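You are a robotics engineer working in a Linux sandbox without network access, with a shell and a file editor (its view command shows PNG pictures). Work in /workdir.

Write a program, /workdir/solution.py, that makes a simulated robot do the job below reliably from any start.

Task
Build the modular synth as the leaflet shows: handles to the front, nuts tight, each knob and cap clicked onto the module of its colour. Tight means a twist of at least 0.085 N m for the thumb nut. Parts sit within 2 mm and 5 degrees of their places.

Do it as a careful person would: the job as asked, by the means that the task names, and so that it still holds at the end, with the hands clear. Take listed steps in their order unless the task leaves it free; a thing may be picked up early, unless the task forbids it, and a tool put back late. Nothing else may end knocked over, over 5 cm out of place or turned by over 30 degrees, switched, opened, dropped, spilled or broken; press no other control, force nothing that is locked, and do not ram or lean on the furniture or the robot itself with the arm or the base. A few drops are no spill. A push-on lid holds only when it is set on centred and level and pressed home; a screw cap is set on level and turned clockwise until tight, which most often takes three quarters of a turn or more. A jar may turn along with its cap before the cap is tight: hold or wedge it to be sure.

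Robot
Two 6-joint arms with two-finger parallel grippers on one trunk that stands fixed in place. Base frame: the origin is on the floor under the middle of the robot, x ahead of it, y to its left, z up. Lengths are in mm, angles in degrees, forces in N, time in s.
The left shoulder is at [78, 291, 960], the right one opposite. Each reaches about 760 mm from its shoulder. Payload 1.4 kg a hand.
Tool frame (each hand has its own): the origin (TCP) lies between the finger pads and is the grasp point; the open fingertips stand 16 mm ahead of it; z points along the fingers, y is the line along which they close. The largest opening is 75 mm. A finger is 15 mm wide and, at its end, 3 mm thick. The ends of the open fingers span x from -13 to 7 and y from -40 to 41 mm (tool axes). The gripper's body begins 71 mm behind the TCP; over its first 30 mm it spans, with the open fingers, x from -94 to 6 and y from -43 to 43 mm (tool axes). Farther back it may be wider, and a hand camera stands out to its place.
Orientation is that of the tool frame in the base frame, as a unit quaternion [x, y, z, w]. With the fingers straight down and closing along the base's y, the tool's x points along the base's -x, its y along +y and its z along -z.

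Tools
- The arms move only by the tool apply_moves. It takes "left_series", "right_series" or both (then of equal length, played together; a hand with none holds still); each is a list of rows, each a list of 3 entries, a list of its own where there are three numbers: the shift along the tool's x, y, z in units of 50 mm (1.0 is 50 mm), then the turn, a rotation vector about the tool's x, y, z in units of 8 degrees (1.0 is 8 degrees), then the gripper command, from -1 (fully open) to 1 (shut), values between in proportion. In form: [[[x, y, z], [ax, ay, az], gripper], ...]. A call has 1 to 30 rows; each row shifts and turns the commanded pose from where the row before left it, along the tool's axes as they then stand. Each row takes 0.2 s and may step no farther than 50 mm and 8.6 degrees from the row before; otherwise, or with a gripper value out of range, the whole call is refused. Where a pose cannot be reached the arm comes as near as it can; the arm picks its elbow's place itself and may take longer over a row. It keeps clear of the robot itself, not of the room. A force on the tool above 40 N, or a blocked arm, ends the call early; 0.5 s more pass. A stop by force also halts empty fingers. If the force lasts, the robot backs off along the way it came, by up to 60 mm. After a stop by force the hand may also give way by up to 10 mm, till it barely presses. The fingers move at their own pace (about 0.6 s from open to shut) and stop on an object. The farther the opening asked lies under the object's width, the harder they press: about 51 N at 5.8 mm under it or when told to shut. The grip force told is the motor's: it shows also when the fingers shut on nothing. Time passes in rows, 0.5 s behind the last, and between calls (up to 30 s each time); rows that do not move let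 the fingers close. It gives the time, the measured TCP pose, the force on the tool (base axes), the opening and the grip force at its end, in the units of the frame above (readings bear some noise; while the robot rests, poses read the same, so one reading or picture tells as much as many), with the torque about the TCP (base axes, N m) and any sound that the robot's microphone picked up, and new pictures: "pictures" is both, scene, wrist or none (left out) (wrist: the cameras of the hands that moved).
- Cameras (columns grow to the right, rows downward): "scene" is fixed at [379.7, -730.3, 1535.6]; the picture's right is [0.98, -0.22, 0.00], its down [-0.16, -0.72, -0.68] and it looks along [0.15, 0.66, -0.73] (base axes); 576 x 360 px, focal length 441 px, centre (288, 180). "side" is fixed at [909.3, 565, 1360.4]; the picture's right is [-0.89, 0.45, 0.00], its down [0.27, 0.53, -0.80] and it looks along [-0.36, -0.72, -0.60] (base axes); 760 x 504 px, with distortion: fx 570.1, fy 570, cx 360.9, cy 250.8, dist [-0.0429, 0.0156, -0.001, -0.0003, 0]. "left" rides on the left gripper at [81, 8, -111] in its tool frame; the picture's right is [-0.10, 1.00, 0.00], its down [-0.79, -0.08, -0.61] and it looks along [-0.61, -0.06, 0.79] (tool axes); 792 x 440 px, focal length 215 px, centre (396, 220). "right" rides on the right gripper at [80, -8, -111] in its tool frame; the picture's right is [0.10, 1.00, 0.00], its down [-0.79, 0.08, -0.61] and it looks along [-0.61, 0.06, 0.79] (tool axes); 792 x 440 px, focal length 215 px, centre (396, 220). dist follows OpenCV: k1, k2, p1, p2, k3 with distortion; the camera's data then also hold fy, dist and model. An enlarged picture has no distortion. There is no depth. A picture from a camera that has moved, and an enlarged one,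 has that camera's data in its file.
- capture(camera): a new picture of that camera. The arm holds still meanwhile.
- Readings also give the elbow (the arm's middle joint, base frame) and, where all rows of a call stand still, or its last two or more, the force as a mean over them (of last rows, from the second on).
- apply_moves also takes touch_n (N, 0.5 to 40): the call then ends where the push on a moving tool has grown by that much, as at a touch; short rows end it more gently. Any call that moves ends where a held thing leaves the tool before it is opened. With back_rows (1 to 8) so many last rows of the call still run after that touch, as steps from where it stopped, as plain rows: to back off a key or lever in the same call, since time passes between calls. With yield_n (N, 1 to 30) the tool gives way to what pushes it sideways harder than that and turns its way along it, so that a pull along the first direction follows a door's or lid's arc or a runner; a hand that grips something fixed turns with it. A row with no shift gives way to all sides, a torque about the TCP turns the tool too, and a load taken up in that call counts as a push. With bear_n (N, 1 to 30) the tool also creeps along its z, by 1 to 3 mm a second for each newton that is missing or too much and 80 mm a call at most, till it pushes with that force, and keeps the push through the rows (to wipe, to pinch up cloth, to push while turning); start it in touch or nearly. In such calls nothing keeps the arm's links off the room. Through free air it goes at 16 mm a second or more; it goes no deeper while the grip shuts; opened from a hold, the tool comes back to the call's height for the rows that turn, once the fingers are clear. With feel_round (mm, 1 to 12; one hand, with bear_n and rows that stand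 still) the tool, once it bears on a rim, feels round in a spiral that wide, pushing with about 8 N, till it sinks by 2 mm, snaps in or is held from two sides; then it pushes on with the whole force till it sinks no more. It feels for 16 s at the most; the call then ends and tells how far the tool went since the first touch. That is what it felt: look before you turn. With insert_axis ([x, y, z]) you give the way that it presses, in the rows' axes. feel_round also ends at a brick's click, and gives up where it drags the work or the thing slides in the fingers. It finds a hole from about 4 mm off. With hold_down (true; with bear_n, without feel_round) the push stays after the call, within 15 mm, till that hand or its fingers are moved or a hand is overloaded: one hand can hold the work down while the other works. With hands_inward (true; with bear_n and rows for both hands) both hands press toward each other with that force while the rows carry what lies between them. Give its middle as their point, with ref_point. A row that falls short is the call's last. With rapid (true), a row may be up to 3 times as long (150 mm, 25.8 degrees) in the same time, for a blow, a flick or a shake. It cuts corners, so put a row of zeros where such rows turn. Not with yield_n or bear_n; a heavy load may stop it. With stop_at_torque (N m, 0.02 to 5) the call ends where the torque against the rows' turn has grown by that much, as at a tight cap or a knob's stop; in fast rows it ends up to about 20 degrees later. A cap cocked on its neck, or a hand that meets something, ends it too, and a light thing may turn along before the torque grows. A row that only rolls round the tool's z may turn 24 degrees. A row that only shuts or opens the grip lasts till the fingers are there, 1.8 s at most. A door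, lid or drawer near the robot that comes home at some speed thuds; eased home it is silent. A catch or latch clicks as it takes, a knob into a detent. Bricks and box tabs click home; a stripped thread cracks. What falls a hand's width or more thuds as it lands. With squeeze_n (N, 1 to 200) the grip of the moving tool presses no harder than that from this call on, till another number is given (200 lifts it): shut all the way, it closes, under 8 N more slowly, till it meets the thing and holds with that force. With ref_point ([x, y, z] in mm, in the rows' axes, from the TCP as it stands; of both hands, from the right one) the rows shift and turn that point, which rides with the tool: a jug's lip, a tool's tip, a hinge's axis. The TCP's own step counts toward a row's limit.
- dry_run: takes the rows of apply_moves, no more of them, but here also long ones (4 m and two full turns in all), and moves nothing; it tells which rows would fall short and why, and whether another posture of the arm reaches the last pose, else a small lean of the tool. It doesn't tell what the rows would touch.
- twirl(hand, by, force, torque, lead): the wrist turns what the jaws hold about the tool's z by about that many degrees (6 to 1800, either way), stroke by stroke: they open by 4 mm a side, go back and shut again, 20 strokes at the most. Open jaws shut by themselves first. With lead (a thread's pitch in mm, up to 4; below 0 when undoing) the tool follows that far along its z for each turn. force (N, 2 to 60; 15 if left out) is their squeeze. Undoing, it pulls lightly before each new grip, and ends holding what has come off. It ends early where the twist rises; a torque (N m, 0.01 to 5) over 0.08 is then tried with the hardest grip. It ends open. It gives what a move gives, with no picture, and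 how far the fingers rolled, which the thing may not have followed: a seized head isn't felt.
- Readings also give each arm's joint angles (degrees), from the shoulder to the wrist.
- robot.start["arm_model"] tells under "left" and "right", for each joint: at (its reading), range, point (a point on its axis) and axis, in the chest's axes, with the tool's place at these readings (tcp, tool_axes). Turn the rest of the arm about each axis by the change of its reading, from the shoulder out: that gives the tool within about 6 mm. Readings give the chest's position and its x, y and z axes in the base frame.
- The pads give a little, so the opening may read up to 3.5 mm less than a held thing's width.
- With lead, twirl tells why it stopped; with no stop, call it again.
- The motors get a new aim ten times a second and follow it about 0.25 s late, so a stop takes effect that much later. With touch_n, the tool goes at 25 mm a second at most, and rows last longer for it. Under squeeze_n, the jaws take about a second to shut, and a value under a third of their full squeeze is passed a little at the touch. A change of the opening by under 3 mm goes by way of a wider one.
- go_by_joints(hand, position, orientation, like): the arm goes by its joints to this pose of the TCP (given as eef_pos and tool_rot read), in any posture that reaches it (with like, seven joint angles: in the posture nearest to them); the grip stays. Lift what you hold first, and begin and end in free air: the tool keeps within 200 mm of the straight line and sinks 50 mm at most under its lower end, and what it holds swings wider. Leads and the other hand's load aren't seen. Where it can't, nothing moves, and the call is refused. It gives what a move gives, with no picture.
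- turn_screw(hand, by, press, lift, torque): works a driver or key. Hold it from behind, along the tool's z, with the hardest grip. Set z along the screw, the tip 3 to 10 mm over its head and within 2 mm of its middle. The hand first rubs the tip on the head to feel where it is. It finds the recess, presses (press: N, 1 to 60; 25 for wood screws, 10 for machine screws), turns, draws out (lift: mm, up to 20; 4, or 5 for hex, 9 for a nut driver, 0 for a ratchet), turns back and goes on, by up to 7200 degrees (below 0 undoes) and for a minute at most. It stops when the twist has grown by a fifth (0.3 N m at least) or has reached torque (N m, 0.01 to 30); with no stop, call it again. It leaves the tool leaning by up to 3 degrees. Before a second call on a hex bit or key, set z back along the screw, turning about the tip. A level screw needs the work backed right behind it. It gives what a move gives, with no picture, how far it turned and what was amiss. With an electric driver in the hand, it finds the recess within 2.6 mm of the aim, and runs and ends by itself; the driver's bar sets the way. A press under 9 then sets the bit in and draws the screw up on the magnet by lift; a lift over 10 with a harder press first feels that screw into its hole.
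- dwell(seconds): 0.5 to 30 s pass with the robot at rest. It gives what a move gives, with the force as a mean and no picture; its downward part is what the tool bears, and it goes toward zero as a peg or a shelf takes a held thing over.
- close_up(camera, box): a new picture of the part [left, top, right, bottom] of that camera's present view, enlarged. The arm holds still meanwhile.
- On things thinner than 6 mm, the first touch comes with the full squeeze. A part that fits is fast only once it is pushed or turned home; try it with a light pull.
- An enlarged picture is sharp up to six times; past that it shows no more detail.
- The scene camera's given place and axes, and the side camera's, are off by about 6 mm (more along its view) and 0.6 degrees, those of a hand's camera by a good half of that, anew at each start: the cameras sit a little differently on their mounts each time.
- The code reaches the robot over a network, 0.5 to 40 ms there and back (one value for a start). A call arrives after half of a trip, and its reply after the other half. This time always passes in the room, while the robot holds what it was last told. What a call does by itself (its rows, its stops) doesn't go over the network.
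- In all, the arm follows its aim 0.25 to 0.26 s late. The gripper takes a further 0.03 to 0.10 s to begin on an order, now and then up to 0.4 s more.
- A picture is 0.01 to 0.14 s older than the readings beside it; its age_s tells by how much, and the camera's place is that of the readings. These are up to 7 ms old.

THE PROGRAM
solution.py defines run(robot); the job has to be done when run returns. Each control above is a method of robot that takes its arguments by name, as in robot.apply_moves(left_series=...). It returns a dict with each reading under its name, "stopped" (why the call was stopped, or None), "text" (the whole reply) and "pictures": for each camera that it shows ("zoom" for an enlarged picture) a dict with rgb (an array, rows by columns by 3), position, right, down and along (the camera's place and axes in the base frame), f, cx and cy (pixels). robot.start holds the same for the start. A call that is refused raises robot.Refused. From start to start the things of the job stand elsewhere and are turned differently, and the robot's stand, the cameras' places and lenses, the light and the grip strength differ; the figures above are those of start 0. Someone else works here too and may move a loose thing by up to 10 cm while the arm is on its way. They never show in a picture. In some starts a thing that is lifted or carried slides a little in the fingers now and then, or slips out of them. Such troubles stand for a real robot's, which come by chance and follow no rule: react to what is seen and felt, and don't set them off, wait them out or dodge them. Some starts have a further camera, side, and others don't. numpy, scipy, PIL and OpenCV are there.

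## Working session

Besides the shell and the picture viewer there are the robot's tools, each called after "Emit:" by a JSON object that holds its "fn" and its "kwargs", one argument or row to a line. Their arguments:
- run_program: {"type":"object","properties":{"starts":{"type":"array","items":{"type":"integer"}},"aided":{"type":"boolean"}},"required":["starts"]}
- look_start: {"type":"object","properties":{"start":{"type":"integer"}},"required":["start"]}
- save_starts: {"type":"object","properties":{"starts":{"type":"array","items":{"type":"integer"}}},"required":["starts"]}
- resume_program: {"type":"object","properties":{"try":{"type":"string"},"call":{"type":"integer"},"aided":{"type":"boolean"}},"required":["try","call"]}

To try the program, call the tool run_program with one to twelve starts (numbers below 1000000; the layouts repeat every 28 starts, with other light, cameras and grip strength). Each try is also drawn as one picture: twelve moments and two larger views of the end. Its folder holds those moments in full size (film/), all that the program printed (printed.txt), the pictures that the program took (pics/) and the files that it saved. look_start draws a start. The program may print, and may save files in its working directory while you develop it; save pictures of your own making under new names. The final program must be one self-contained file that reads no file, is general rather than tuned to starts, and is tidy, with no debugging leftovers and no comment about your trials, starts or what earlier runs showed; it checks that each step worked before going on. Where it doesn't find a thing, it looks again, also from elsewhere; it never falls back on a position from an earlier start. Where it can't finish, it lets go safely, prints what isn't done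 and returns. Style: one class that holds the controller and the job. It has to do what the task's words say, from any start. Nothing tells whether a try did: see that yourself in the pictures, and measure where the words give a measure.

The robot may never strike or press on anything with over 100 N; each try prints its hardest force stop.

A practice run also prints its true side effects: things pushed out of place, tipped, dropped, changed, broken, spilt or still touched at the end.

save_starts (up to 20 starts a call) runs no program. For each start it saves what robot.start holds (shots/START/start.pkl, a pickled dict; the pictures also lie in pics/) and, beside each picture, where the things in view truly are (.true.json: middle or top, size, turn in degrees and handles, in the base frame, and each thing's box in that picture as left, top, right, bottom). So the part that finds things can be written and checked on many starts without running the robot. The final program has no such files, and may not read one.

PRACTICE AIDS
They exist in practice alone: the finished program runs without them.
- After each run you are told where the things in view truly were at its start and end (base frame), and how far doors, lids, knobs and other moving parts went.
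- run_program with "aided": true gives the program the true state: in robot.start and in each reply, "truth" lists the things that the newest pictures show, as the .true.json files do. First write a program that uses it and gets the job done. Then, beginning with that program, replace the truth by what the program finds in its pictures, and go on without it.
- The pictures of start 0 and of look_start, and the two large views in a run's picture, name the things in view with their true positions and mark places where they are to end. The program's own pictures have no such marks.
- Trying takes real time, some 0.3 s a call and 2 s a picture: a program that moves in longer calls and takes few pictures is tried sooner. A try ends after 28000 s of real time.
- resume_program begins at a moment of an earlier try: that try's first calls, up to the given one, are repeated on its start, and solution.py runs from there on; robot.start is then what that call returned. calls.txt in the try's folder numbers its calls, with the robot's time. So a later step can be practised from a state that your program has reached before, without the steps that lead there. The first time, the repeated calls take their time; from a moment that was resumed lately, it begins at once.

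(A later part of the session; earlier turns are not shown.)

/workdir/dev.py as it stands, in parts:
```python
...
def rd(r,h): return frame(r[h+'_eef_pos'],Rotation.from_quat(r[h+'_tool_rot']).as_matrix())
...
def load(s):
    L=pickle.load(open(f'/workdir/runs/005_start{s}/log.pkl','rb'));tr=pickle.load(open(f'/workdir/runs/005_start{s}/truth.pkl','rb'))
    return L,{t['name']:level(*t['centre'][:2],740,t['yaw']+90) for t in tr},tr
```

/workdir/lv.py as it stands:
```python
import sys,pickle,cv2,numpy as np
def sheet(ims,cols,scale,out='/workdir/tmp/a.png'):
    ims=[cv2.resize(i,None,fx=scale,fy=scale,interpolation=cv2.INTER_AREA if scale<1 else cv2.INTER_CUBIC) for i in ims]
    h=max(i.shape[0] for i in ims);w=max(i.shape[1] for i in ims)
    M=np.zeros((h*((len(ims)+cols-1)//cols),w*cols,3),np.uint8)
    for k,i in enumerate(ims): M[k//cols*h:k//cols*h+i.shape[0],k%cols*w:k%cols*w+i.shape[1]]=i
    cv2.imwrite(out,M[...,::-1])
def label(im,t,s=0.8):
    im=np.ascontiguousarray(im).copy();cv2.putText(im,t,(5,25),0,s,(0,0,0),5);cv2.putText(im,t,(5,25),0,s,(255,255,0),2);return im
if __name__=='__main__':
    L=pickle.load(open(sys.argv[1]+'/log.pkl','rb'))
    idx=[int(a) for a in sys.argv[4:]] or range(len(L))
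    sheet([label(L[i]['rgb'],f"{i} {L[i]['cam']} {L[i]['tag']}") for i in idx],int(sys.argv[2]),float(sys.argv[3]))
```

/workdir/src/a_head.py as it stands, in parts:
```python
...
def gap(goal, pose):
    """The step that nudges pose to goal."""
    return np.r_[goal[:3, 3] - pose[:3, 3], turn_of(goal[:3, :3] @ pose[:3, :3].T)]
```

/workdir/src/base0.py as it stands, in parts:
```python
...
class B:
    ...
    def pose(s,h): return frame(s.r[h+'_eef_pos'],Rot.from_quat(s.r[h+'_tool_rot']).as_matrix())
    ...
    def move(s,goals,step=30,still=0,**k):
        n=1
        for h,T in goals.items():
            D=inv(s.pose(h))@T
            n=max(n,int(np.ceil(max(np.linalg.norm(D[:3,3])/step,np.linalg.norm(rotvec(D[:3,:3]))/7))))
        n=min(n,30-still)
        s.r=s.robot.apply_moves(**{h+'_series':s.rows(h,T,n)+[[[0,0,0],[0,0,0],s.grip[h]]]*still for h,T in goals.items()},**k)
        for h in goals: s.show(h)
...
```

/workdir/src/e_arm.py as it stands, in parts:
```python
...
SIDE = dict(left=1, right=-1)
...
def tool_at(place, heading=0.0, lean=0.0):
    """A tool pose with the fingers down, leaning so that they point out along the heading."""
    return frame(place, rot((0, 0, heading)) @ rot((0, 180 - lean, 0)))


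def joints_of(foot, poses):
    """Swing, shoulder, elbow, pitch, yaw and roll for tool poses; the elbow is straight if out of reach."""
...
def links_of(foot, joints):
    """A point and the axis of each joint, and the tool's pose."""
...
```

```bash
cd /workdir && cat > tmp/h2.py <<'E'
exec(open('dev.py').read())
for s in (0,2,5):
  L=pickle.load(open(f'runs/007_start{s}/log.pkl','rb'))
  for h in SIDE:
    foot=np.array([60,300*SIDE[h],960])
    A=np.array([joints_of(foot,l['aim'][h]) for l in L]);Q=np.array([joints_of(foot,rd(l['r'],h)) for l in L])
    R=np.array([np.delete(l['r'][h+'_joint angles'],2) for l in L])
    sg=np.array([np.sign(np.polyfit(R[:,j],Q[:,j],1)[0]) for j in range(6)]);off=(Q-R*sg).mean(0)
    R=R*sg+np.round(off/90)*90
    G=np.array([gap(rd(l['r'],h),links_of(foot,q)[2]) for l,q in zip(L,R)])
    print(s,h,sg,off,'pose-fk',G.mean(0),G.std(0))
    E=A-R
    for o in (3,68):
        up=np.r_[E[o+5:o+8],E[o+32:o+36]].mean(0);dn=E[o+17:o+24].mean(0)
        print('   h',(up-dn)/2,'mid',(up+dn)/2)
    if s==0 and h=='left':
        for i in range(65,130): print(i,L[i]['n'],L[i]['still'],'e',E[i],'dq',R[i]-R[i-1],L[i]['r'][h+'_contact_force'],L[i]['r'][h+'_torque'])
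E
python tmp/h2.py
```

```text
0 left [-1.  1.  1.  1.  1.  1.] [ -0.01   0.    -0.     0.   -89.99   0.01] pose-fk [-0.01 -0.04 -0.02  0.    0.    0.  ] [0.23 0.24 0.26 0.06 0.06 0.07]
   h [ 0.03  0.22 -0.04  0.55  0.58  0.65] mid [ 0.04 -0.02  0.11 -0.16 -0.02 -0.01]
   h [ 0.07  0.33 -0.08  0.64  0.43  0.63] mid [ 0.12 -0.    0.08 -0.13 -0.12  0.14]
65 15 0 e [ 0.17  0.    0.25 -0.48  0.28  0.73] dq [  0.6  26.3 -33.9  -5.3   4.    2.1] [-6.8, 2.3, -0.7] [-0.04, 0.08, -0.04]
66 1 0 e [ 0.17  0.    0.25 -0.48  0.28  0.73] dq [0. 0. 0. 0. 0. 0.] [-6.8, 2.9, -0.3] [-0.04, -0.02, -0.07]
67 1 3 e [ 0.17  0.    0.25 -0.48  0.28  0.63] dq [0.  0.  0.  0.  0.  0.1] [-6.2, 1.3, -0.9] [0.01, 0.02, -0.11]
68 1 0 e [ 0.3   0.25 -0.32 -0.07 -0.01  0.5 ] dq [ 0.   0.   0.7 -0.1  0.6  0.5] [1.4, 0.1, 1.5] [0.0, 0.07, -0.05]
69 1 0 e [0.12 0.1  0.   0.24 0.31 0.78] dq [ 0.3  0.4 -0.2  0.   0.   0.1] [-5.2, 2.5, -0.1] [-0.04, -0.05, -0.06]
70 1 0 e [ 0.25 -0.05  0.23  0.25  0.12  0.45] dq [ 0.   0.4 -0.1  0.3  0.5  0.7] [-7.0, 1.7, -0.7] [-0.05, -0.02, -0.09]
71 1 0 e [ 0.27  0.3  -0.05  0.47  0.23  0.73] dq [ 0.1 -0.1  0.4  0.1  0.2  0.1] [1.2, -0.3, 0.8] [-0.06, -0.06, -0.03]
72 1 0 e [ 0.1   0.35 -0.02  0.48  0.44  0.6 ] dq [0.3 0.2 0.1 0.3 0.1 0.5] [-4.7, 1.8, 0.3] [-0.06, -0.01, -0.06]
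73 1 0 e [0.12 0.3  0.1  0.39 0.46 0.98] dq [0.1 0.3 0.  0.4 0.3 0. ] [1.1, -1.3, 1.5] [-0.03, -0.01, -0.07]
74 1 0 e [0.15 0.35 0.03 0.5  0.37 0.85] dq [0.1 0.2 0.2 0.2 0.4 0.5] [-3.0, 0.5, 1.5] [-0.04, -0.08, -0.09]
75 1 0 e [0.27 0.3  0.05 0.52 0.28 0.53] dq [0.  0.3 0.1 0.3 0.4 0.7] [-5.2, 1.9, -0.5] [-0.03, -0.04, -0.03]
76 1 0 e [ 0.15  0.05 -0.07  0.   -0.13  0.05] dq [0.  0.  0.  0.2 0.1 0.1] [-2.4, 0.7, -1.0] [-0.03, -0.02, -0.02]
77 1 0 e [ 0.22 -0.2   0.5  -0.31 -0.34 -0.32] dq [-0.2  0.  -0.7  0.  -0.1  0. ] [-4.2, 1.3, -1.5] [-0.06, -0.01, 0.02]
78 1 0 e [ 0.2  -0.35  0.38 -0.62 -0.66 -0.5 ] dq [-0.1 -0.1  0.   0.   0.  -0.2] [0.0, 0.7, -1.4] [0.01, 0.02, 0.07]
79 1 0 e [ 0.07 -0.4   0.25 -0.83 -0.67 -0.57] dq [ 0.  -0.2  0.  -0.1 -0.3 -0.3] [4.6, -1.0, -1.5] [0.04, 0.01, 0.06]
80 1 0 e [-0.05 -0.25  0.03 -0.55 -0.38 -0.35] dq [ 0.  -0.4  0.1 -0.6 -0.6 -0.6] [7.3, -3.3, -0.1] [0.04, 0.03, 0.08]
81 1 0 e [ 0.02 -0.5   0.2  -0.76 -0.39 -0.52] dq [-0.2  0.  -0.3 -0.1 -0.3 -0.2] [4.8, -0.2, -0.4] [-0.01, 0.01, 0.07]
82 1 0 e [-0.   -0.55  0.48 -0.77 -0.51 -0.6 ] dq [-0.1 -0.2 -0.4 -0.3 -0.2 -0.3] [1.6, 0.2, -3.1] [0.02, -0.02, 0.06]
83 1 0 e [ 0.07 -0.3  -0.05 -0.48 -0.82 -0.47] dq [-0.2 -0.5  0.4 -0.6  0.  -0.5] [2.1, -0.5, -1.9] [0.0, 0.08, 0.08]
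84 1 0 e [ 0.05 -0.55  0.33 -0.8  -0.63 -0.45] dq [-0.1  0.  -0.5  0.  -0.5 -0.4] [2.2, 0.1, -2.0] [0.06, 0.03, 0.11]
85 1 0 e [ 0.02 -0.4   0.2  -0.71 -0.54 -0.52] dq [-0.1 -0.4  0.  -0.4 -0.4 -0.3] [0.3, 0.0, -2.6] [0.02, 0.04, 0.07]
86 1 0 e [-0.   -0.35  0.18 -0.62 -0.36 -0.4 ] dq [-0.1 -0.3 -0.1 -0.4 -0.5 -0.5] [7.5, -3.3, -0.7] [0.02, 0.09, 0.06]
87 1 0 e [ 0.07 -0.2   0.05 -0.63 -0.67 -0.57] dq [-0.2 -0.4  0.  -0.3  0.  -0.2] [7.2, -2.0, 0.8] [0.03, 0.03, 0.04]
88 1 0 e [ 0.05 -0.25  0.23 -0.65 -0.38 -0.55] dq [-0.1 -0.2 -0.3 -0.3 -0.6 -0.4] [-0.2, 0.7, -2.1] [0.03, 0.01, 0.04]
89 1 0 e [ 0.02 -0.5   0.3  -0.96 -0.59 -0.42] dq [-0.1  0.  -0.2  0.  -0.1 -0.5] [0.3, 0.1, -3.1] [0.06, 0.04, 0.05]
90 1 0 e [-0.   -0.35  0.18 -0.97 -0.61 -0.6 ] dq [-0.1 -0.4  0.  -0.3 -0.3 -0.2] [0.3, -0.7, -2.7] [0.05, 0.05, 0.05]
91 1 0 e [ 0.17 -0.3  -0.05 -0.88 -0.72 -0.37] dq [-0.3 -0.3  0.1 -0.4 -0.2 -0.6] [0.7, -0.3, -1.5] [0.03, 0.07, 0.03]
92 1 0 e [ 0.1  -0.05  0.08 -0.47 -0.31  0.  ] dq [ 0.2  0.   0.  -0.1 -0.1  0. ] [1.7, -0.8, -0.1] [0.06, 0.03, 0.0]
93 1 0 e [ 0.22  0.2   0.   -0.16 -0.09  0.28] dq [0.  0.  0.2 0.  0.1 0.1] [2.4, -1.5, 0.5] [-0.03, 0.03, -0.03]
94 1 0 e [0.25 0.35 0.03 0.15 0.12 0.45] dq [0.1 0.1 0.1 0.  0.1 0.2] [-7.5, 1.9, -1.1] [-0.02, -0.02, -0.06]
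95 1 0 e [0.17 0.3  0.05 0.37 0.43 0.73] dq [0.2 0.3 0.1 0.1 0.  0.1] [-6.9, 1.7, -1.3] [-0.06, -0.02, -0.07]
96 1 0 e [0.3  0.35 0.18 0.58 0.24 0.6 ] dq [0.  0.2 0.  0.1 0.5 0.5] [-1.1, 0.1, 1.2] [-0.04, -0.03, -0.06]
97 1 0 e [0.32 0.   0.4  0.29 0.06 0.58] dq [ 0.1  0.6 -0.1  0.6  0.5  0.4] [-6.7, 3.5, -0.8] [-0.04, 0.0, -0.08]
98 1 0 e [0.15 0.25 0.13 0.6  0.37 0.65] dq [0.3 0.  0.4 0.  0.  0.3] [-0.5, -0.4, 1.5] [-0.02, -0.02, 0.0]
99 1 0 e [0.17 0.3  0.25 0.32 0.48 0.83] dq [0.1 0.2 0.  0.6 0.2 0.2] [-4.1, 1.8, 0.3] [-0.05, -0.07, -0.07]
100 1 0 e [ 0.2   0.35 -0.02  0.43  0.39  0.8 ] dq [0.1 0.2 0.4 0.2 0.4 0.4] [0.4, -0.5, 1.8] [-0.03, 0.02, -0.05]
101 1 0 e [ 0.22  0.3  -0.2   0.64  0.21  0.68] dq [0.1 0.3 0.3 0.1 0.5 0.5] [-4.5, 0.8, 0.0] [-0.02, -0.07, -0.04]
102 1 0 e [ 0.25  0.45 -0.17  0.75  0.12  0.55] dq [0.1 0.1 0.1 0.2 0.4 0.5] [-1.7, 0.1, 1.6] [-0.04, -0.06, -0.07]
103 1 0 e [0.17 0.2  0.15 0.37 0.33 0.93] dq [ 0.2  0.5 -0.2  0.7  0.1  0. ] [-2.4, 1.4, 0.4] [-0.04, -0.04, -0.06]
104 6 0 e [ 0.16  0.41 -0.26  0.74 -0.85 -0.47] dq [ 1.   1.3 -5.5  3.6 -5.3 -1.1] [-7.2, 1.8, -1.1] [-0.02, -0.1, 0.07]
105 1 2 e [ 0.16  0.41 -0.26  0.74 -0.55 -0.37] dq [ 0.   0.   0.   0.  -0.3 -0.1] [-7.8, 1.8, -1.0] [0.0, -0.07, 0.08]
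106 3 0 e [-0.12 -0.33  0.34 -1.23  0.76  0.59] dq [-1.9 -2.6  5.2 -4.6  4.1  1. ] [7.7, -2.1, 0.7] [0.0, 0.09, -0.04]
107 1 2 e [-0.02 -0.23  0.34 -0.93  0.46  0.39] dq [-0.1 -0.1  0.  -0.3  0.3  0.2] [7.0, -2.0, 1.6] [0.03, 0.09, -0.07]
108 6 0 e [-0.    0.67 -0.63  0.92 -0.52 -0.53] dq [-0.4  2.5 -4.2  3.2 -0.6 -1.2] [-7.2, 2.8, -1.2] [0.01, -0.07, 0.08]
109 1 2 e [-0.    0.67 -0.63  0.82 -0.52 -0.53] dq [0.  0.  0.  0.1 0.  0. ] [-6.7, 3.8, -1.4] [0.02, -0.06, 0.04]
110 3 0 e [ 0.16  0.21  0.34 -1.02  0.42 -0.55] dq [ 1.1  2.4 -0.1 -0.7  0.3 -0.5] [-3.8, 0.5, 1.2] [-0.07, 0.11, 0.04]
111 1 2 e [ 0.16  0.21  0.34 -0.82  0.42 -0.55] dq [ 0.   0.   0.  -0.2  0.   0. ] [-4.7, 1.2, 1.9] [-0.08, 0.12, 0.03]
112 6 0 e [ 0.15 -0.41  0.27 -0.7   0.46  0.64] dq [-1.9 -5.2  7.9 -2.4  3.6  3.3] [7.1, -1.8, -0.2] [0.0, 0.08, -0.06]
113 1 2 e [ 0.15 -0.41  0.27 -0.7   0.36  0.54] dq [0.  0.  0.  0.  0.1 0.1] [6.8, -1.8, -0.6] [0.01, 0.1, -0.08]
114 3 0 e [ 0.14 -0.12  0.25 -0.78 -0.86 -0.71] dq [ 1.9 -0.2 -0.8 -0.9 -4.  -1.8] [-3.6, 0.4, -1.2] [0.02, 0.06, 0.06]
115 1 2 e [ 0.14 -0.12  0.25 -0.78 -0.46 -0.61] dq [ 0.   0.   0.   0.  -0.4 -0.1] [-3.0, 1.4, -0.5] [0.01, 0.07, 0.06]
116 6 0 e [ 0.09 -0.17  0.06 -0.69  0.3   0.37] dq [-1.6 -1.6  3.5 -4.1  2.3  0.1] [7.9, -1.8, 0.9] [-0.02, 0.09, -0.07]
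117 3 0 e [ 0.19  0.43 -0.38  0.62  0.11  0.65] dq [-0.2  2.4 -3.8  2.1  1.   2.8] [-6.9, 3.2, -0.7] [-0.04, -0.04, -0.09]
118 6 0 e [ 0.16 -0.11 -0.12 -0.77 -0.65 -0.71] dq [ 3.1  0.   4.3 -4.2 -0.2 -2.9] [5.0, -2.2, -0.4] [0.07, 0.05, 0.01]
119 3 0 e [ 0.16 -0.03 -0.51  1.21 -0.99  0.57] dq [ 0.6 -1.  -4.5  6.5 -4.5  0.1] [0.3, -0.2, -3.3] [0.04, -0.09, -0.02]
120 6 0 e [0.04 0.04 0.32 0.03 0.42 0.63] dq [-0.8  2.7 -3.4  0.7  3.3  1.1] [-6.8, 2.9, -0.6] [0.01, -0.03, -0.08]
121 3 0 e [ 0.22 -0.31  0.26 -0.72 -0.83  0.57] dq [ 0.7 -2.2  5.5 -2.  -1.6  0. ] [6.8, -1.5, 0.2] [0.12, 0.02, 0.02]
122 6 0 e [-0.06  0.43 -0.41  0.68  0.57 -0.7 ] dq [-2.8  0.  -3.6  3.1  1.4 -2.8] [-4.9, 2.0, -0.3] [-0.1, -0.05, 0.04]
123 3 0 e [ 0.26 -0.35  0.58 -1.37  0.31 -0.62] dq [ 0.4 -0.2  3.7 -5.7  0.6 -0.5] [6.7, -2.2, 0.2] [-0.02, 0.14, 0.02]
124 6 0 e [-0.    0.45 -0.38 -0.28  0.54  0.85] dq [-0.8  3.5 -3.  -0.8  0.6  0.1] [-6.8, 2.9, -1.0] [0.01, 0.07, -0.05]
125 3 0 e [ 0.23 -0.08 -0.44  0.98 -0.66  0.25] dq [ 0.9 -1.9 -1.7  5.6 -0.5  0.2] [0.4, 0.5, -2.6] [0.01, -0.08, 0.02]
126 6 0 e [ 0.22  0.4   0.02  0.49 -0.58  0.66] dq [ 1.7  3.7 -7.5  3.2 -2.6  0.4] [-6.8, 1.4, -0.6] [0.02, -0.06, -0.06]
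127 3 0 e [-0.04 -0.03 -0.19  0.75  0.52  0.78] dq [-0.8  0.   1.1  1.4  3.3  5.9] [-1.7, 2.3, -1.8] [-0.07, -0.07, -0.05]
128 6 0 e [ 0.15 -0.27  0.02  0.8  -0.55 -0.85] dq [ 1.1 -1.   0.4  1.7 -0.6 -6. ] [7.1, -2.1, -1.2] [-0.01, -0.09, 0.07]
129 3 0 e [-0.09 -0.28  0.01 -0.86 -0.66 -0.47] dq [-0.3 -4.6  7.9 -6.6 -4.8 -2.6] [6.4, -3.3, 1.3] [0.04, 0.06, 0.08]
0 right [ 1.  1.  1.  1. -1. -1.] [ 0.    0.   -0.01  0.01 90.   -0.01] pose-fk [-0.01  0.01  0.01 -0.    0.   -0.01] [0.23 0.25 0.28 0.05 0.07 0.06]
   h [-0.    0.29 -0.05  0.6   0.54  0.69] mid [ 0.1   0.1  -0.33  0.15 -0.03  0.05]
   h [ 0.08  0.29 -0.05  0.56  0.43  0.66] mid [ 0.13  0.13 -0.61  0.4   0.01  0.01]
2 left [-1.  1.  1.  1.  1.  1.] [  0.    -0.     0.01  -0.01 -90.01  -0.01] pose-fk [-0.02  0.   -0.02 -0.01  0.   -0.01] [0.24 0.27 0.27 0.06 0.07 0.06]
   h [ 0.04  0.26 -0.02  0.5   0.56  0.66] mid [-0.1  -0.04  0.03 -0.12  0.12  0.08]
   h [0.07 0.18 0.14 0.37 0.54 0.58] mid [ 0.   -0.01  0.05 -0.08 -0.09  0.1 ]
2 right [ 1.  1.  1.  1. -1. -1.] [-0.   -0.    0.01 -0.01 90.   -0.  ] pose-fk [-0.02 -0.   -0.02  0.    0.   -0.  ] [0.22 0.24 0.29 0.06 0.07 0.06]
   h [0.04 0.19 0.03 0.55 0.49 0.72] mid [ 0.02 -0.01 -0.13  0.06 -0.   -0.07]
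   h [ 0.08  0.31 -0.03  0.64  0.52  0.58] mid [ 0.03  0.04 -0.36  0.25  0.06 -0.01]
5 left [-1.  1.  1.  1.  1.  1.] [  0.    -0.     0.    -0.01 -90.    -0.  ] pose-fk [ 0.02 -0.01  0.02 -0.   -0.01 -0.  ] [0.22 0.24 0.29 0.05 0.07 0.06]
   h [0.05 0.26 0.03 0.61 0.42 0.69] mid [-0.04 -0.05  0.08 -0.23  0.15  0.14]
   h [ 0.07  0.36 -0.17  0.72  0.44  0.6 ] mid [ 0.13 -0.04 -0.   -0.14 -0.13  0.14]
5 right [ 1.  1.  1.  1. -1. -1.] [-0. -0.  0.  0. 90. -0.] pose-fk [-0.01 -0.01  0.03  0.    0.   -0.01] [0.22 0.25 0.24 0.05 0.07 0.06]
   h [ 0.06  0.21 -0.01  0.61  0.51  0.63] mid [ 0.03 -0.1  -0.07  0.09  0.01  0.06]
   h [0.06 0.24 0.08 0.52 0.49 0.6 ] mid [ 0.12  0.04 -0.4   0.31  0.06 -0.  ]
```

```bash
cd /workdir && cat > tmp/h3.py <<'E'
exec(open('dev.py').read())
D={s:pickle.load(open(f'runs/007_start{s}/log.pkl','rb')) for s in (0,2,5)}
h='left'
for i in list(range(3,22))+list(range(66,92)):
    print(i,'cmd',gap(D[0][i]['aim'][h],D[0][i-1]['aim'][h])[:3],*[np.array(D[s][i]['r'][h+'_eef_pos'])-D[s][i-1]['r'][h+'_eef_pos'] for s in D],*[np.delete(np.array(D[s][i]['r'][h+'_joint angles'])-D[s][i-1]['r'][h+'_joint angles'],2) for s in (0,2)])
E
python tmp/h3.py; sed -n 70,73p runs/007_start0/calls.txt | cut -c1-600
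```

```text
3 cmd [-1.7   1.96 -2.03] [-0.2  1.9 -2.6] [-0.5  1.5 -1.8] [-1.4  1.4 -1.9] [-0.2  0.5  0.   0.   0.3  0. ] [-0.2  0.1  0.3 -0.2  0.   0. ]
4 cmd [-1.72  1.96 -1.99] [-1.2  2.2 -1.4] [-1.2  1.4 -2.4] [-0.3  2.1 -1.9] [-0.2  0.   0.4  0.   0.   0. ] [0.  0.3 0.2 0.1 0.4 0.1]
5 cmd [-1.74  1.95 -1.96] [-0.6  1.4 -2.9] [-1.2  2.  -2.7] [-0.7  2.1 -3. ] [ 0.   0.5 -0.1  0.1  0.5  0.1] [-0.2  0.4  0.1  0.   0.2  0. ]
6 cmd [-1.75  1.95 -1.93] [-1.7  1.9 -1.1] [-0.9  1.4 -1.3] [-0.8  1.9 -1.5] [-0.2  0.1  0.2  0.3  0.2  0.1] [-0.1  0.2  0.   0.4  0.3  0.2]
7 cmd [-1.77  1.94 -1.89] [-2.2  2.3 -1.6] [-1.5  2.3 -1.5] [-2.   2.2 -1.9] [-0.2  0.1  0.2  0.4  0.2  0.5] [-0.2  0.1  0.2  0.1  0.3  0.2]
8 cmd [-1.79  1.94 -1.86] [-1.3  1.6 -2. ] [-1.4  1.4 -1.7] [-1.8  1.9 -2.3] [0.1 0.4 0.  0.3 0.6 0.4] [0.1 0.4 0.  0.4 0.4 0.4]
9 cmd [-1.81  1.93 -1.82] [-1.   1.2 -0.9] [-1.2  2.4 -1.9] [-1.8  1.7 -1.1] [-0.2  0.1  0.1  0.3  0.1  0.3] [-0.2  0.1  0.3  0.1  0.4  0.3]
10 cmd [-1.82  1.93 -1.79] [-2.9  2.9 -3. ] [-2.1  2.3 -2.5] [-1.   2.1 -1.1] [-0.1  0.2  0.4  0.   0.5  0.4] [-0.2  0.4  0.1  0.3  0.3  0.4]
11 cmd [ 1.82 -1.93  1.79] [ 1.9 -0.8  1.4] [-0.1 -0.5  1. ] [-0.8 -0.4 -0.6] [ 0.   0.1 -0.5  0.2  0.   0. ] [ 0.1  0.  -0.2  0.3  0.   0.2]
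12 cmd [ 1.81 -1.93  1.82] [-0.1 -1.1  1. ] [ 0.8 -1.7  1. ] [ 1.8 -1.4  1.4] [ 0.2 -0.1  0.   0.   0.   0. ] [ 0.2 -0.1 -0.2  0.   0.  -0.1]
13 cmd [ 1.79 -1.94  1.86] [ 0.9 -0.3  1.7] [ 1.2 -0.5  1.4] [ 0.9 -0.8  2.1] [ 0.  -0.3  0.   0.  -0.1 -0.1] [ 0.  -0.1 -0.2 -0.1 -0.1  0. ]
14 cmd [ 1.77 -1.94  1.89] [ 1.6 -1.7  1.2] [ 2.  -1.6  1.4] [ 1.4 -1.5  1.5] [ 0.2  0.  -0.4 -0.1 -0.2 -0.1] [ 0.1 -0.3  0.1 -0.5 -0.1 -0.3]
15 cmd [ 1.75 -1.95  1.93] [ 1.2 -1.9  1. ] [ 1.9 -2.   1.8] [ 2.3 -2.7  2.4] [ 0.1 -0.1 -0.1 -0.2 -0.2 -0.3] [ 0.2 -0.1 -0.4  0.  -0.3 -0.2]
16 cmd [ 1.74 -1.95  1.96] [ 1.9 -2.3  2.4] [ 0.9 -1.3  1.8] [ 0.6 -2.2  0.8] [ 0.1 -0.5  0.  -0.5 -0.3 -0.4] [ 0.  -0.2 -0.1 -0.2 -0.3 -0.5]
17 cmd [ 1.72 -1.96  1.99] [ 2.8 -1.9  2.9] [ 2.3 -2.3  3.1] [ 1.9 -1.9  2.4] [ 0.1 -0.4 -0.1 -0.5 -0.3 -0.4] [ 0.2 -0.5  0.  -0.6 -0.5 -0.6]
18 cmd [ 1.7  -1.96  2.03] [ 1.  -1.8  1.6] [ 1.8 -1.5  1. ] [ 0.5 -1.7  1.3] [ 0.1 -0.2 -0.1 -0.1 -0.4 -0.4] [ 0.   0.  -0.3  0.  -0.3 -0.3]
19 cmd [ 1.68 -1.96  2.06] [ 1.  -1.6  1. ] [ 1.2 -2.3  1.9] [ 1.5 -2.8  1.8] [ 0.2  0.  -0.1 -0.3 -0.2 -0.5] [ 0.3 -0.3 -0.1 -0.4 -0.1 -0.2]
20 cmd [ 1.66 -1.97  2.09] [ 2.2 -2.1  2.9] [ 2.4 -1.7  2.5] [ 2.  -1.6  2.1] [ 0.1 -0.4 -0.2 -0.4 -0.2 -0.1] [ 0.  -0.4  0.1 -0.6 -0.3 -0.3]
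21 cmd [ 1.64 -1.97  2.13] [ 1.7 -1.9  2.4] [ 1.  -1.9  1.7] [ 2.3 -1.2  1.9] [ 0.2 -0.4  0.  -0.4 -0.4 -0.7] [ 0.1 -0.2 -0.3  0.  -0.4 -0.5]
66 cmd [0. 0. 0.] [0.1 0.  0.1] [ 1.4 -0.6  0.5] [ 0.5  0.4 -0.5] [0. 0. 0. 0. 0. 0.] [ 0.   0.   0.  -0.4  0.1  0. ]
67 cmd [0. 0. 0.] [0.1 0.  0. ] [ 0.   0.  -0.1] [-0.4  0.  -0.3] [0.  0.  0.  0.  0.  0.1] [0. 0. 0. 0. 0. 0.]
68 cmd [-1.43  2.32 -3.16] [-2.7  2.3 -4. ] [ 0.5  2.1 -2.2] [-0.6  1.6 -2.2] [ 0.   0.   0.7 -0.1  0.6  0.5] [-0.2  0.3  0.  -0.1  0.2  0. ]
69 cmd [-1.46  2.32 -3.13] [ 1.3  1.9 -1.6] [ 0.3  2.  -1.9] [ 0.1  1.4 -3.7] [-0.3  0.4 -0.2  0.   0.   0.1] [-0.1  0.2  0.   0.1  0.2  0.5]
70 cmd [-1.49  2.32 -3.09] [-0.4  1.1 -2.9] [-1.   2.  -2.4] [-0.3  2.  -2.7] [ 0.   0.4 -0.1  0.3  0.5  0.7] [-0.1  0.1  0.3  0.   0.3  0.1]
71 cmd [-1.51  2.32 -3.06] [-1.6  2.7 -2.1] [-1.1  2.4 -4.8] [-1.1  1.7 -2.4] [-0.1 -0.1  0.4  0.1  0.2  0.1] [-0.2  0.8 -0.6  0.9  0.2  0.8]
72 cmd [-1.54  2.32 -3.03] [-1.   2.7 -2.2] [-1.2  1.8 -1.5] [-1.8  2.6 -3.5] [-0.3  0.2  0.1  0.3  0.1  0.5] [-0.1  0.2  0.1  0.3  0.3  0.1]
73 cmd [-1.57  2.32 -2.99] [-2.   2.6 -3.4] [-1.6  2.7 -2.3] [-1.4  2.4 -2.5] [-0.1  0.3  0.   0.4  0.3  0. ] [-0.1 -0.1  0.4  0.   0.5  0.5]
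74 cmd [-1.59  2.32 -2.96] [-1.   1.8 -2.2] [-1.6  2.5 -4.3] [-1.7  3.  -4.4] [-0.1  0.2  0.2  0.2  0.4  0.5] [-0.2  0.5  0.1  0.4  0.2  0.1]
75 cmd [-1.62  2.32 -2.93] [-1.8  1.8 -3.7] [-1.6  1.5 -2.8] [-0.9  1.4 -1.7] [0.  0.3 0.1 0.3 0.4 0.7] [0.  0.2 0.1 0.2 0.5 0.8]
76 cmd [ 1.62 -2.32  2.93] [-1.   0.1  0.1] [-0.1 -0.4  0.3] [-1.1 -0.4 -0.7] [0.  0.  0.  0.2 0.1 0.1] [0.  0.  0.  0.  0.  0.1]
77 cmd [ 1.59 -2.32  2.96] [ 3.  -2.9  3.7] [ 2.5 -1.5  3. ] [ 2.1 -2.6  3. ] [ 0.2  0.  -0.7  0.  -0.1  0. ] [ 0.1  0.  -0.5  0.1  0.  -0.1]
78 cmd [ 1.57 -2.32  2.99] [-0.2 -1.   0.7] [-0.9 -1.2  0.3] [ 2.8 -0.6  3. ] [ 0.1 -0.1  0.   0.   0.  -0.2] [ 0.2 -0.2  0.3 -0.2 -0.1 -0.2]
79 cmd [ 1.54 -2.32  3.03] [ 0.7 -0.6  2. ] [ 1.9 -2.   3.5] [-0.5 -2.3  1.6] [ 0.  -0.2  0.  -0.1 -0.3 -0.3] [ 0.  -0.2 -0.4 -0.1 -0.4 -0.2]
80 cmd [ 1.51 -2.32  3.06] [ 1.6 -2.   2.7] [ 0.5 -1.8  2.5] [ 0.5 -1.5  2.4] [ 0.  -0.4  0.1 -0.6 -0.6 -0.6] [ 0.2 -0.5  0.3 -0.5 -0.1 -0.4]
81 cmd [ 1.49 -2.32  3.09] [ 1.6 -2.6  2.5] [ 2.  -2.3  2.8] [ 1.3 -2.3  3.7] [ 0.2  0.  -0.3 -0.1 -0.3 -0.2] [ 0.   0.  -0.5 -0.1 -0.4 -0.2]
82 cmd [ 1.46 -2.32  3.13] [ 2.6 -2.1  3.6] [ 0.5 -2.4  3.1] [ 3.1 -2.   3.4] [ 0.1 -0.2 -0.4 -0.3 -0.2 -0.3] [ 0.2 -0.3  0.  -0.2 -0.2 -0.4]
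83 cmd [ 1.43 -2.32  3.16] [ 0.2 -2.4  3.1] [ 1.9 -2.   3. ] [-0.2 -1.9  0.7] [ 0.2 -0.5  0.4 -0.6  0.  -0.5] [ 0.1 -0.4  0.1 -0.6 -0.4 -0.6]
84 cmd [ 1.4  -2.32  3.19] [ 1.9 -2.1  2.6] [ 1.6 -1.6  4.6] [ 1.3 -2.9  4. ] [ 0.1  0.  -0.5  0.  -0.5 -0.4] [ 0.1 -0.4  0.  -0.3 -0.3 -0.2]
85 cmd [ 1.37 -2.32  3.22] [ 0.7 -2.5  3.6] [ 0.3 -2.5  2.1] [ 3.3 -2.5  4.6] [ 0.1 -0.4  0.  -0.4 -0.4 -0.3] [ 0.1 -0.5  0.4 -0.7 -0.4 -0.7]
86 cmd [ 1.34 -2.32  3.25] [ 2.  -2.5  3.5] [ 3.  -3.   4.2] [-0.6 -1.9  2. ] [ 0.1 -0.3 -0.1 -0.4 -0.5 -0.5] [ 0.1  0.1 -0.8  0.  -0.3 -0.2]
87 cmd [ 1.31 -2.31  3.29] [ 1.2 -2.2  4.1] [ 1.9 -2.   3.2] [ 1.7 -1.4  2.6] [ 0.2 -0.4  0.  -0.3  0.  -0.2] [ 0.2 -0.1 -0.5  0.  -0.1 -0.2]
88 cmd [ 1.28 -2.31  3.32] [ 1.4 -2.9  3.2] [ 0.7 -2.2  2.8] [ 0.9 -2.8  2.9] [ 0.1 -0.2 -0.3 -0.3 -0.6 -0.4] [ 0.1 -0.4  0.3 -0.6 -0.5 -0.7]
89 cmd [ 1.25 -2.31  3.35] [ 0.4 -1.6  1.8] [ 1.3 -2.6  3.9] [ 1.7 -2.1  3.6] [ 0.1  0.  -0.2  0.  -0.1 -0.5] [ 0.1 -0.2 -0.5 -0.1 -0.2 -0.2]
90 cmd [ 1.22 -2.31  3.38] [ 0.8 -2.3  3.7] [ 0.7 -2.   2.7] [ 1.6 -3.4  5. ] [ 0.1 -0.4  0.  -0.3 -0.3 -0.2] [ 0.1 -0.4  0.3 -0.5 -0.4 -0.5]
91 cmd [ 1.19 -2.3   3.41] [ 0.5 -2.6  2.6] [ 0.9 -2.   3. ] [ 1.2 -1.7  3.7] [ 0.3 -0.3  0.1 -0.4 -0.2 -0.6] [ 0.2 -0.3  0.1 -0.5 -0.3 -0.2]
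70 75.5 s apply_moves
71 76.3 s apply_moves
72 77.0 s apply_moves
73 77.7 s apply_moves
```

```bash
cd /workdir && cat src/base0.py src/a_head.py src/e_arm.py - > solution.py <<'E'
def run(robot):
    b=B(robot); b.show=lambda h:0
    out=open('o.txt','w')
    h='left'
    b.move({h:tool_at([480,150,880],-15,25)},still=2)
    def step(tag,ds,**k):
        A=b.pose(h);q=np.array(b.r[h+'_joint angles']);t=b.r['clock']
        b.r=robot.apply_moves(left_series=[[(A[:3,:3].T@d/50).tolist(),[0,0,0],-1] for d in np.array(ds,float)],**k)
        print(tag,round(b.r['clock']-t,1),gap(b.pose(h),A),np.delete(b.r[h+'_joint angles']-q,2),b.r[h+'_contact_force'],b.r['stopped'] or '',file=out)
    for i in range(8): step('tiny',[[0,0,.01]])
    for i in range(12): step('x.3',[[.3,0,0]])
    for i in range(12): step('z-1',[[0,0,-1]])
    for i in range(8): step('updown',[[0,0,10],[0,0,0],[0,0,-5],[0,0,-3],[0,0,-2]])
    for i in range(8): step('updown slow',[[0,0,10],[0,0,0]]+[[0,0,-1]]*10+[[0,0,0]])
    for i in range(8): step('z+1 touch',[[0,0,1]],touch_n=20)
    for i in range(12): step('y.5',[[0,.5,0]])
    out.close()
E
```

```text
(no output)
```

Emit:
{"fn": "run_program", "kwargs": {
  "starts": [0],
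  "aided": true
}}

```text
start 0: the program ran to its end; ended at 77 s after 69 calls; force stops 0; side effects: none; picture: runs/008_start0/film.png
truly, at the start (base frame, mm): synth case middle [627.0, -70.0, 770.0], turned -96.0 degrees; power board middle [467.0, -39.0, 747.0], turned 113.0 degrees; oscillator module middle [572.0, 205.0, 763.0], turned -90.0 degrees; filter module middle [642.0, -333.0, 763.0], turned -86.0 degrees; envelope module middle [633.0, 130.0, 763.0], turned -85.0 degrees; mixer module middle [653.0, -254.0, 763.0], turned -94.0 degrees; thumb nut middle [535.0, -284.0, 747.0], turned -139.0 degrees; thumb nut middle [505.0, 266.0, 747.0], turned -160.0 degrees; thumb nut middle [414.0, 101.0, 747.0], turned -101.0 degrees; thumb nut middle [485.0, 151.0, 747.0], turned 93.0 degrees; knob middle [417.0, -201.0, 748.0], turned -65.0 degrees; knob middle [608.0, -402.0, 748.0], turned -103.0 degrees; knob middle [460.0, -306.0, 748.0], turned -117.0 degrees; knob middle [434.0, 179.0, 748.0], turned -80.0 degrees; knob middle [491.0, 110.0, 748.0], turned -62.0 degrees; knob middle [499.0, -284.0, 748.0], turned -94.0 degrees
truly, at the end (base frame, mm): synth case middle [627.0, -70.0, 770.0], turned -96.0 degrees; power board middle [467.0, -39.0, 747.0], turned 113.0 degrees; oscillator module middle [572.0, 205.0, 763.0], turned -90.0 degrees; filter module middle [642.0, -333.0, 763.0], turned -86.0 degrees; envelope module middle [633.0, 130.0, 763.0], turned -85.0 degrees; mixer module middle [653.0, -254.0, 763.0], turned -94.0 degrees; thumb nut middle [535.0, -284.0, 747.0], turned -139.0 degrees; thumb nut middle [505.0, 266.0, 747.0], turned -160.0 degrees; thumb nut middle [414.0, 101.0, 747.0], turned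 -101.0 degrees; thumb nut middle [485.0, 151.0, 747.0], turned 93.0 degrees; knob middle [417.0, -201.0, 748.0], turned -65.0 degrees; knob middle [608.0, -402.0, 748.0], turned -103.0 degrees; knob middle [460.0, -306.0, 748.0], turned -117.0 degrees; knob middle [434.0, 179.0, 748.0], turned -80.0 degrees; knob middle [491.0, 110.0, 748.0], turned -62.0 degrees; knob middle [499.0, -284.0, 748.0], turned -94.0 degrees
```

```bash
cd /workdir && cat runs/008_start0/o.txt
```

```text
tiny 0.7 [ 0.2 -0.1  0.   0.   0.   0. ] [0. 0. 0. 0. 0. 0.] [-5.2, 2.1, 0.7] 
tiny 0.7 [0.  0.  0.1 0.  0.  0. ] [0. 0. 0. 0. 0. 0.] [-4.8, 1.8, -0.4] 
tiny 0.7 [0.1 0.  0.  0.  0.  0. ] [0. 0. 0. 0. 0. 0.] [-4.5, 0.1, -0.4] 
tiny 0.8 [0.1 0.  0.  0.  0.  0. ] [0. 0. 0. 0. 0. 0.] [-5.3, 1.5, 0.6] 
tiny 0.7 [0. 0. 0. 0. 0. 0.] [0. 0. 0. 0. 0. 0.] [-4.7, 1.7, 0.6] 
tiny 0.7 [0.1 0.  0.  0.  0.  0. ] [ 0.   0.  -0.1  0.   0.   0. ] [-4.4, 1.5, 0.2] 
tiny 0.8 [ 0.  -0.1  0.   0.   0.   0. ] [0. 0. 0. 0. 0. 0.] [-4.0, 1.5, -0.2] 
tiny 0.7 [ 0.2  -0.1   0.1  -0.01 -0.11  0.  ] [0. 0. 0. 0. 0. 0.] [-4.7, 1.0, -0.4] 
x.3 0.7 [ 0.5  0.4 -0.1  0.   0.   0. ] [ 0.   0.   0.  -0.1 -0.1 -0.1] [-3.6, 1.1, 0.5] 
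x.3 0.7 [0.3 0.  0.  0.  0.  0. ] [0. 0. 0. 0. 0. 0.] [-3.2, -0.1, 1.1] 
x.3 0.8 [ 0.   0.  -0.1  0.   0.   0. ] [0.  0.1 0.  0.  0.  0. ] [-4.2, 0.9, 0.3] 
x.3 0.7 [-0.1 -0.1 -0.7  0.   0.   0. ] [0.  0.1 0.  0.  0.1 0. ] [-4.8, 2.0, -0.8] 
x.3 0.7 [ 0.4  0.4 -0.2  0.   0.   0. ] [-0.1  0.   0.  -0.1 -0.1  0. ] [-3.9, 0.7, 0.0] 
x.3 0.7 [ 0.9   0.    0.7  -0.01 -0.11  0.  ] [ 0.   0.1 -0.2 -0.1  0.  -0.1] [-6.1, 1.1, -0.4] 
x.3 0.8 [ 0.1   0.    0.   -0.13 -0.12 -0.04] [0. 0. 0. 0. 0. 0.] [-5.5, 2.0, -0.2] 
x.3 0.7 [ 1.1 -0.5 -0.2  0.   0.   0. ] [ 0.   0.2 -0.2  0.   0.   0. ] [-6.1, 2.4, -0.3] 
x.3 0.7 [ 0.1 -0.1  0.1  0.   0.   0. ] [0. 0. 0. 0. 0. 0.] [-5.4, 1.2, -1.1] 
x.3 0.7 [0.1 0.  0.  0.  0.  0. ] [0. 0. 0. 0. 0. 0.] [-5.5, 2.3, -0.1] 
x.3 0.8 [ 0.6  -0.5   0.7  -0.01 -0.11  0.  ] [ 0.   0.  -0.2  0.   0.   0. ] [-5.8, 1.8, -0.3] 
x.3 0.7 [ 0.4   0.4  -0.8   0.01  0.11 -0.  ] [ 0.   0.1 -0.1  0.   0.   0. ] [-5.9, 1.6, 0.1] 
z-1 0.7 [-0.1 -0.2 -0.5  0.   0.   0. ] [0.  0.1 0.  0.  0.  0. ] [-1.2, 0.0, 0.4] 
z-1 0.7 [-0.1   0.5  -0.5   0.11 -0.01  0.02] [-0.1  0.   0.1  0.   0.   0. ] [0.2, -1.4, 2.7] 
z-1 0.8 [ 0.3  0.4 -0.5  0.   0.   0. ] [ 0.   0.1  0.  -0.1  0.  -0.1] [-2.7, 0.1, 1.4] 
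z-1 0.7 [ 0.2 -0.1 -0.7  0.   0.   0. ] [ 0.   0.1  0.  -0.1  0.   0. ] [-1.7, -0.3, 1.0] 
z-1 0.7 [ 0.1 -0.1 -1.2  0.   0.   0. ] [ 0.   0.   0.3 -0.4  0.   0. ] [-1.5, -0.8, 2.5] 
z-1 0.7 [-0.1  0.1 -1.1  0.   0.   0. ] [ 0.   0.1  0.1 -0.2  0.   0. ] [-0.1, -0.4, 2.3] 
z-1 0.8 [-0.7  -0.3  -1.2   0.02 -0.   -0.11] [ 0.1  0.   0.2 -0.2  0.   0. ] [-0.4, -0.1, 2.2] 
z-1 0.7 [ 0.8   0.   -1.7  -0.02  0.    0.11] [-0.1  0.3  0.1 -0.2  0.   0. ] [-1.2, 0.5, 3.3] 
z-1 0.7 [0.1 0.  0.  0.  0.  0. ] [ 0.   0.   0.  -0.1  0.   0. ] [-0.5, -0.1, 2.8] 
z-1 0.7 [ 0.3 -0.2 -1.4  0.   0.   0. ] [ 0.   0.2  0.  -0.2  0.   0. ] [-1.1, -0.1, 1.8] 
z-1 0.8 [-0.3   0.2  -1.4   0.02 -0.   -0.11] [ 0.   0.   0.3 -0.3  0.   0. ] [-0.4, 0.5, 1.8] 
z-1 0.7 [-0.3   0.5  -0.7   0.1   0.12  0.15] [ 0.   0.   0.1 -0.1  0.   0. ] [0.0, -1.1, 1.3] 
updown 1.5 [-0.2 -0.2 -0.2  0.   0.   0. ] [0.  0.  0.1 0.  0.  0. ] [0.5, -0.3, 1.6] 
updown 1.5 [-0.3  0.2  0.1  0.   0.   0. ] [0. 0. 0. 0. 0. 0.] [0.0, -0.2, 2.2] 
updown 1.7 [ 0.5  -0.7   0.4  -0.1  -0.12 -0.15] [ 0.   0.  -0.1  0.1  0.   0. ] [-1.5, 0.4, 2.9] 
updown 1.5 [ 0.9   0.   -0.6  -0.02  0.    0.11] [ 0.   0.2 -0.2 -0.1  0.   0. ] [0.7, 0.6, 2.2] 
updown 1.5 [-0.5   0.3  -0.4   0.02  0.14  0.01] [ 0.  -0.1  0.2  0.   0.   0. ] [0.0, 0.1, 2.2] 
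updown 1.5 [-0.9  -0.4   0.4   0.15  0.09 -0.09] [ 0.1 -0.1  0.   0.1  0.   0. ] [1.8, -1.1, 1.5] 
updown 1.6 [-0.4   0.5   0.4  -0.13 -0.1  -0.02] [-0.1 -0.1  0.2 -0.1  0.   0. ] [0.0, 0.1, 1.4] 
updown 1.5 [ 0.6   0.9  -0.4   0.09 -0.01  0.14] [-0.1  0.   0.   0.   0.   0. ] [-0.3, -1.1, 3.0] 
updown slow 3.1 [ 0.4 -0.4  0.2  0.   0.   0. ] [ 0.1  0.1 -0.1  0.   0.   0. ] [-1.8, 0.8, 1.3] 
updown slow 3.1 [ 0.9  -0.5   0.8  -0.13 -0.12 -0.04] [ 0.   0.1 -0.3  0.1  0.   0. ] [-0.1, -0.3, 2.6] 
updown slow 3.1 [-1.    0.3  -0.2   0.14  0.23  0.03] [ 0.  -0.1  0.1  0.2  0.   0. ] [1.7, -0.6, 1.8] 
updown slow 3.2 [ 1.1  -0.2   0.8  -0.03 -0.25 -0.01] [ 0.   0.1 -0.2 -0.1  0.  -0.1] [-0.9, -0.3, 2.0] 
updown slow 3.1 [-1.   -0.1  -0.8   0.04  0.13 -0.1 ] [ 0.  -0.1  0.2  0.   0.   0. ] [0.2, -1.1, 2.5] 
updown slow 3.1 [ 0.5   0.3   0.9  -0.14  0.02  0.09] [-0.1  0.  -0.2  0.2  0.   0. ] [-0.3, -1.0, 2.3] 
updown slow 3.2 [ 0.6  -0.2   0.4  -0.02 -0.14 -0.01] [ 0.   0.1 -0.3  0.1  0.   0. ] [-1.9, 0.4, 1.8] 
updown slow 3.1 [-0.4   0.1   0.1   0.04  0.13 -0.1 ] [0. 0. 0. 0. 0. 0.] [-2.8, 0.1, 2.0] 
z+1 touch 0.7 [0.  0.  0.1 0.  0.  0. ] [0.1 0.  0.  0.  0.  0. ] [-3.5, 1.2, 0.6] 
z+1 touch 0.7 [ 0.1 -0.1  0.1  0.   0.   0. ] [0. 0. 0. 0. 0. 0.] [-2.5, 0.6, -0.5] 
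z+1 touch 0.7 [ 0.1  -0.2   0.6  -0.02 -0.14 -0.01] [ 0.  -0.1  0.   0.1  0.   0. ] [0.2, 0.2, 0.7] 
z+1 touch 0.8 [ 0.1 -0.1  0.3  0.   0.   0. ] [0. 0. 0. 0. 0. 0.] [-1.9, 1.2, -2.0] 
z+1 touch 0.7 [ 1.2  -0.6   1.1  -0.13 -0.1  -0.02] [ 0.   0.  -0.2  0.   0.   0. ] [-0.4, 0.9, -2.1] 
z+1 touch 0.7 [ 0.1  -0.1   0.1  -0.01 -0.11  0.  ] [ 0.   0.  -0.1  0.   0.   0. ] [-1.8, -0.1, -1.1] 
z+1 touch 0.8 [ 0.8   0.1   1.8  -0.01 -0.11  0.  ] [ 0.   0.  -0.3  0.3  0.   0. ] [-0.9, -0.3, -1.9] 
z+1 touch 0.7 [-0.2   0.    0.1   0.01  0.11 -0.  ] [ 0.  -0.1  0.   0.1  0.   0. ] [-0.9, 0.4, -2.7] 
y.5 0.7 [ 0.3   0.8   0.1  -0.02  0.    0.11] [-0.1  0.   0.   0.   0.   0. ] [0.9, -0.5, -1.4] 
y.5 0.7 [0.1 0.2 0.  0.  0.  0. ] [-0.1  0.   0.   0.   0.   0. ] [1.7, -0.8, -2.7] 
y.5 0.7 [0.1 0.1 0.1 0.  0.  0. ] [0. 0. 0. 0. 0. 0.] [1.7, -1.3, -1.5] 
y.5 0.8 [0.  0.  0.1 0.  0.  0. ] [0. 0. 0. 0. 0. 0.] [1.6, -0.8, -1.7] 
y.5 0.7 [ 0.1   1.4   0.3   0.07 -0.12  0.14] [-0.1 -0.1  0.1  0.   0.  -0.1] [5.8, -2.2, -0.3] 
y.5 0.7 [0.  0.1 0.  0.  0.  0. ] [ 0.   0.   0.   0.   0.  -0.1] [5.4, -2.5, -0.9] 
y.5 0.7 [-0.3   1.7  -0.5   0.03  0.22 -0.01] [-0.2 -0.1  0.1  0.   0.  -0.1] [5.9, -3.0, 0.2] 
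y.5 0.8 [ 0.   -0.1   0.    0.1  -0.13  0.03] [0. 0. 0. 0. 0. 0.] [3.2, -2.2, -1.8] 
y.5 0.7 [0.1 0.8 0.6 0.  0.  0. ] [-0.1  0.   0.   0.  -0.1 -0.1] [2.5, -2.0, -2.8] 
y.5 0.7 [-0.4   0.1   0.5   0.02 -0.   -0.11] [ 0.  -0.2  0.1  0.   0.   0. ] [6.9, -2.4, -0.8] 
y.5 0.7 [0. 0. 0. 0. 0. 0.] [0. 0. 0. 0. 0. 0.] [5.5, -1.4, -0.7] 
y.5 0.8 [-0.8   1.3  -0.8  -0.02  0.    0.11] [-0.1  0.   0.3  0.   0.  -0.1] [4.2, -3.1, -0.3] 
```

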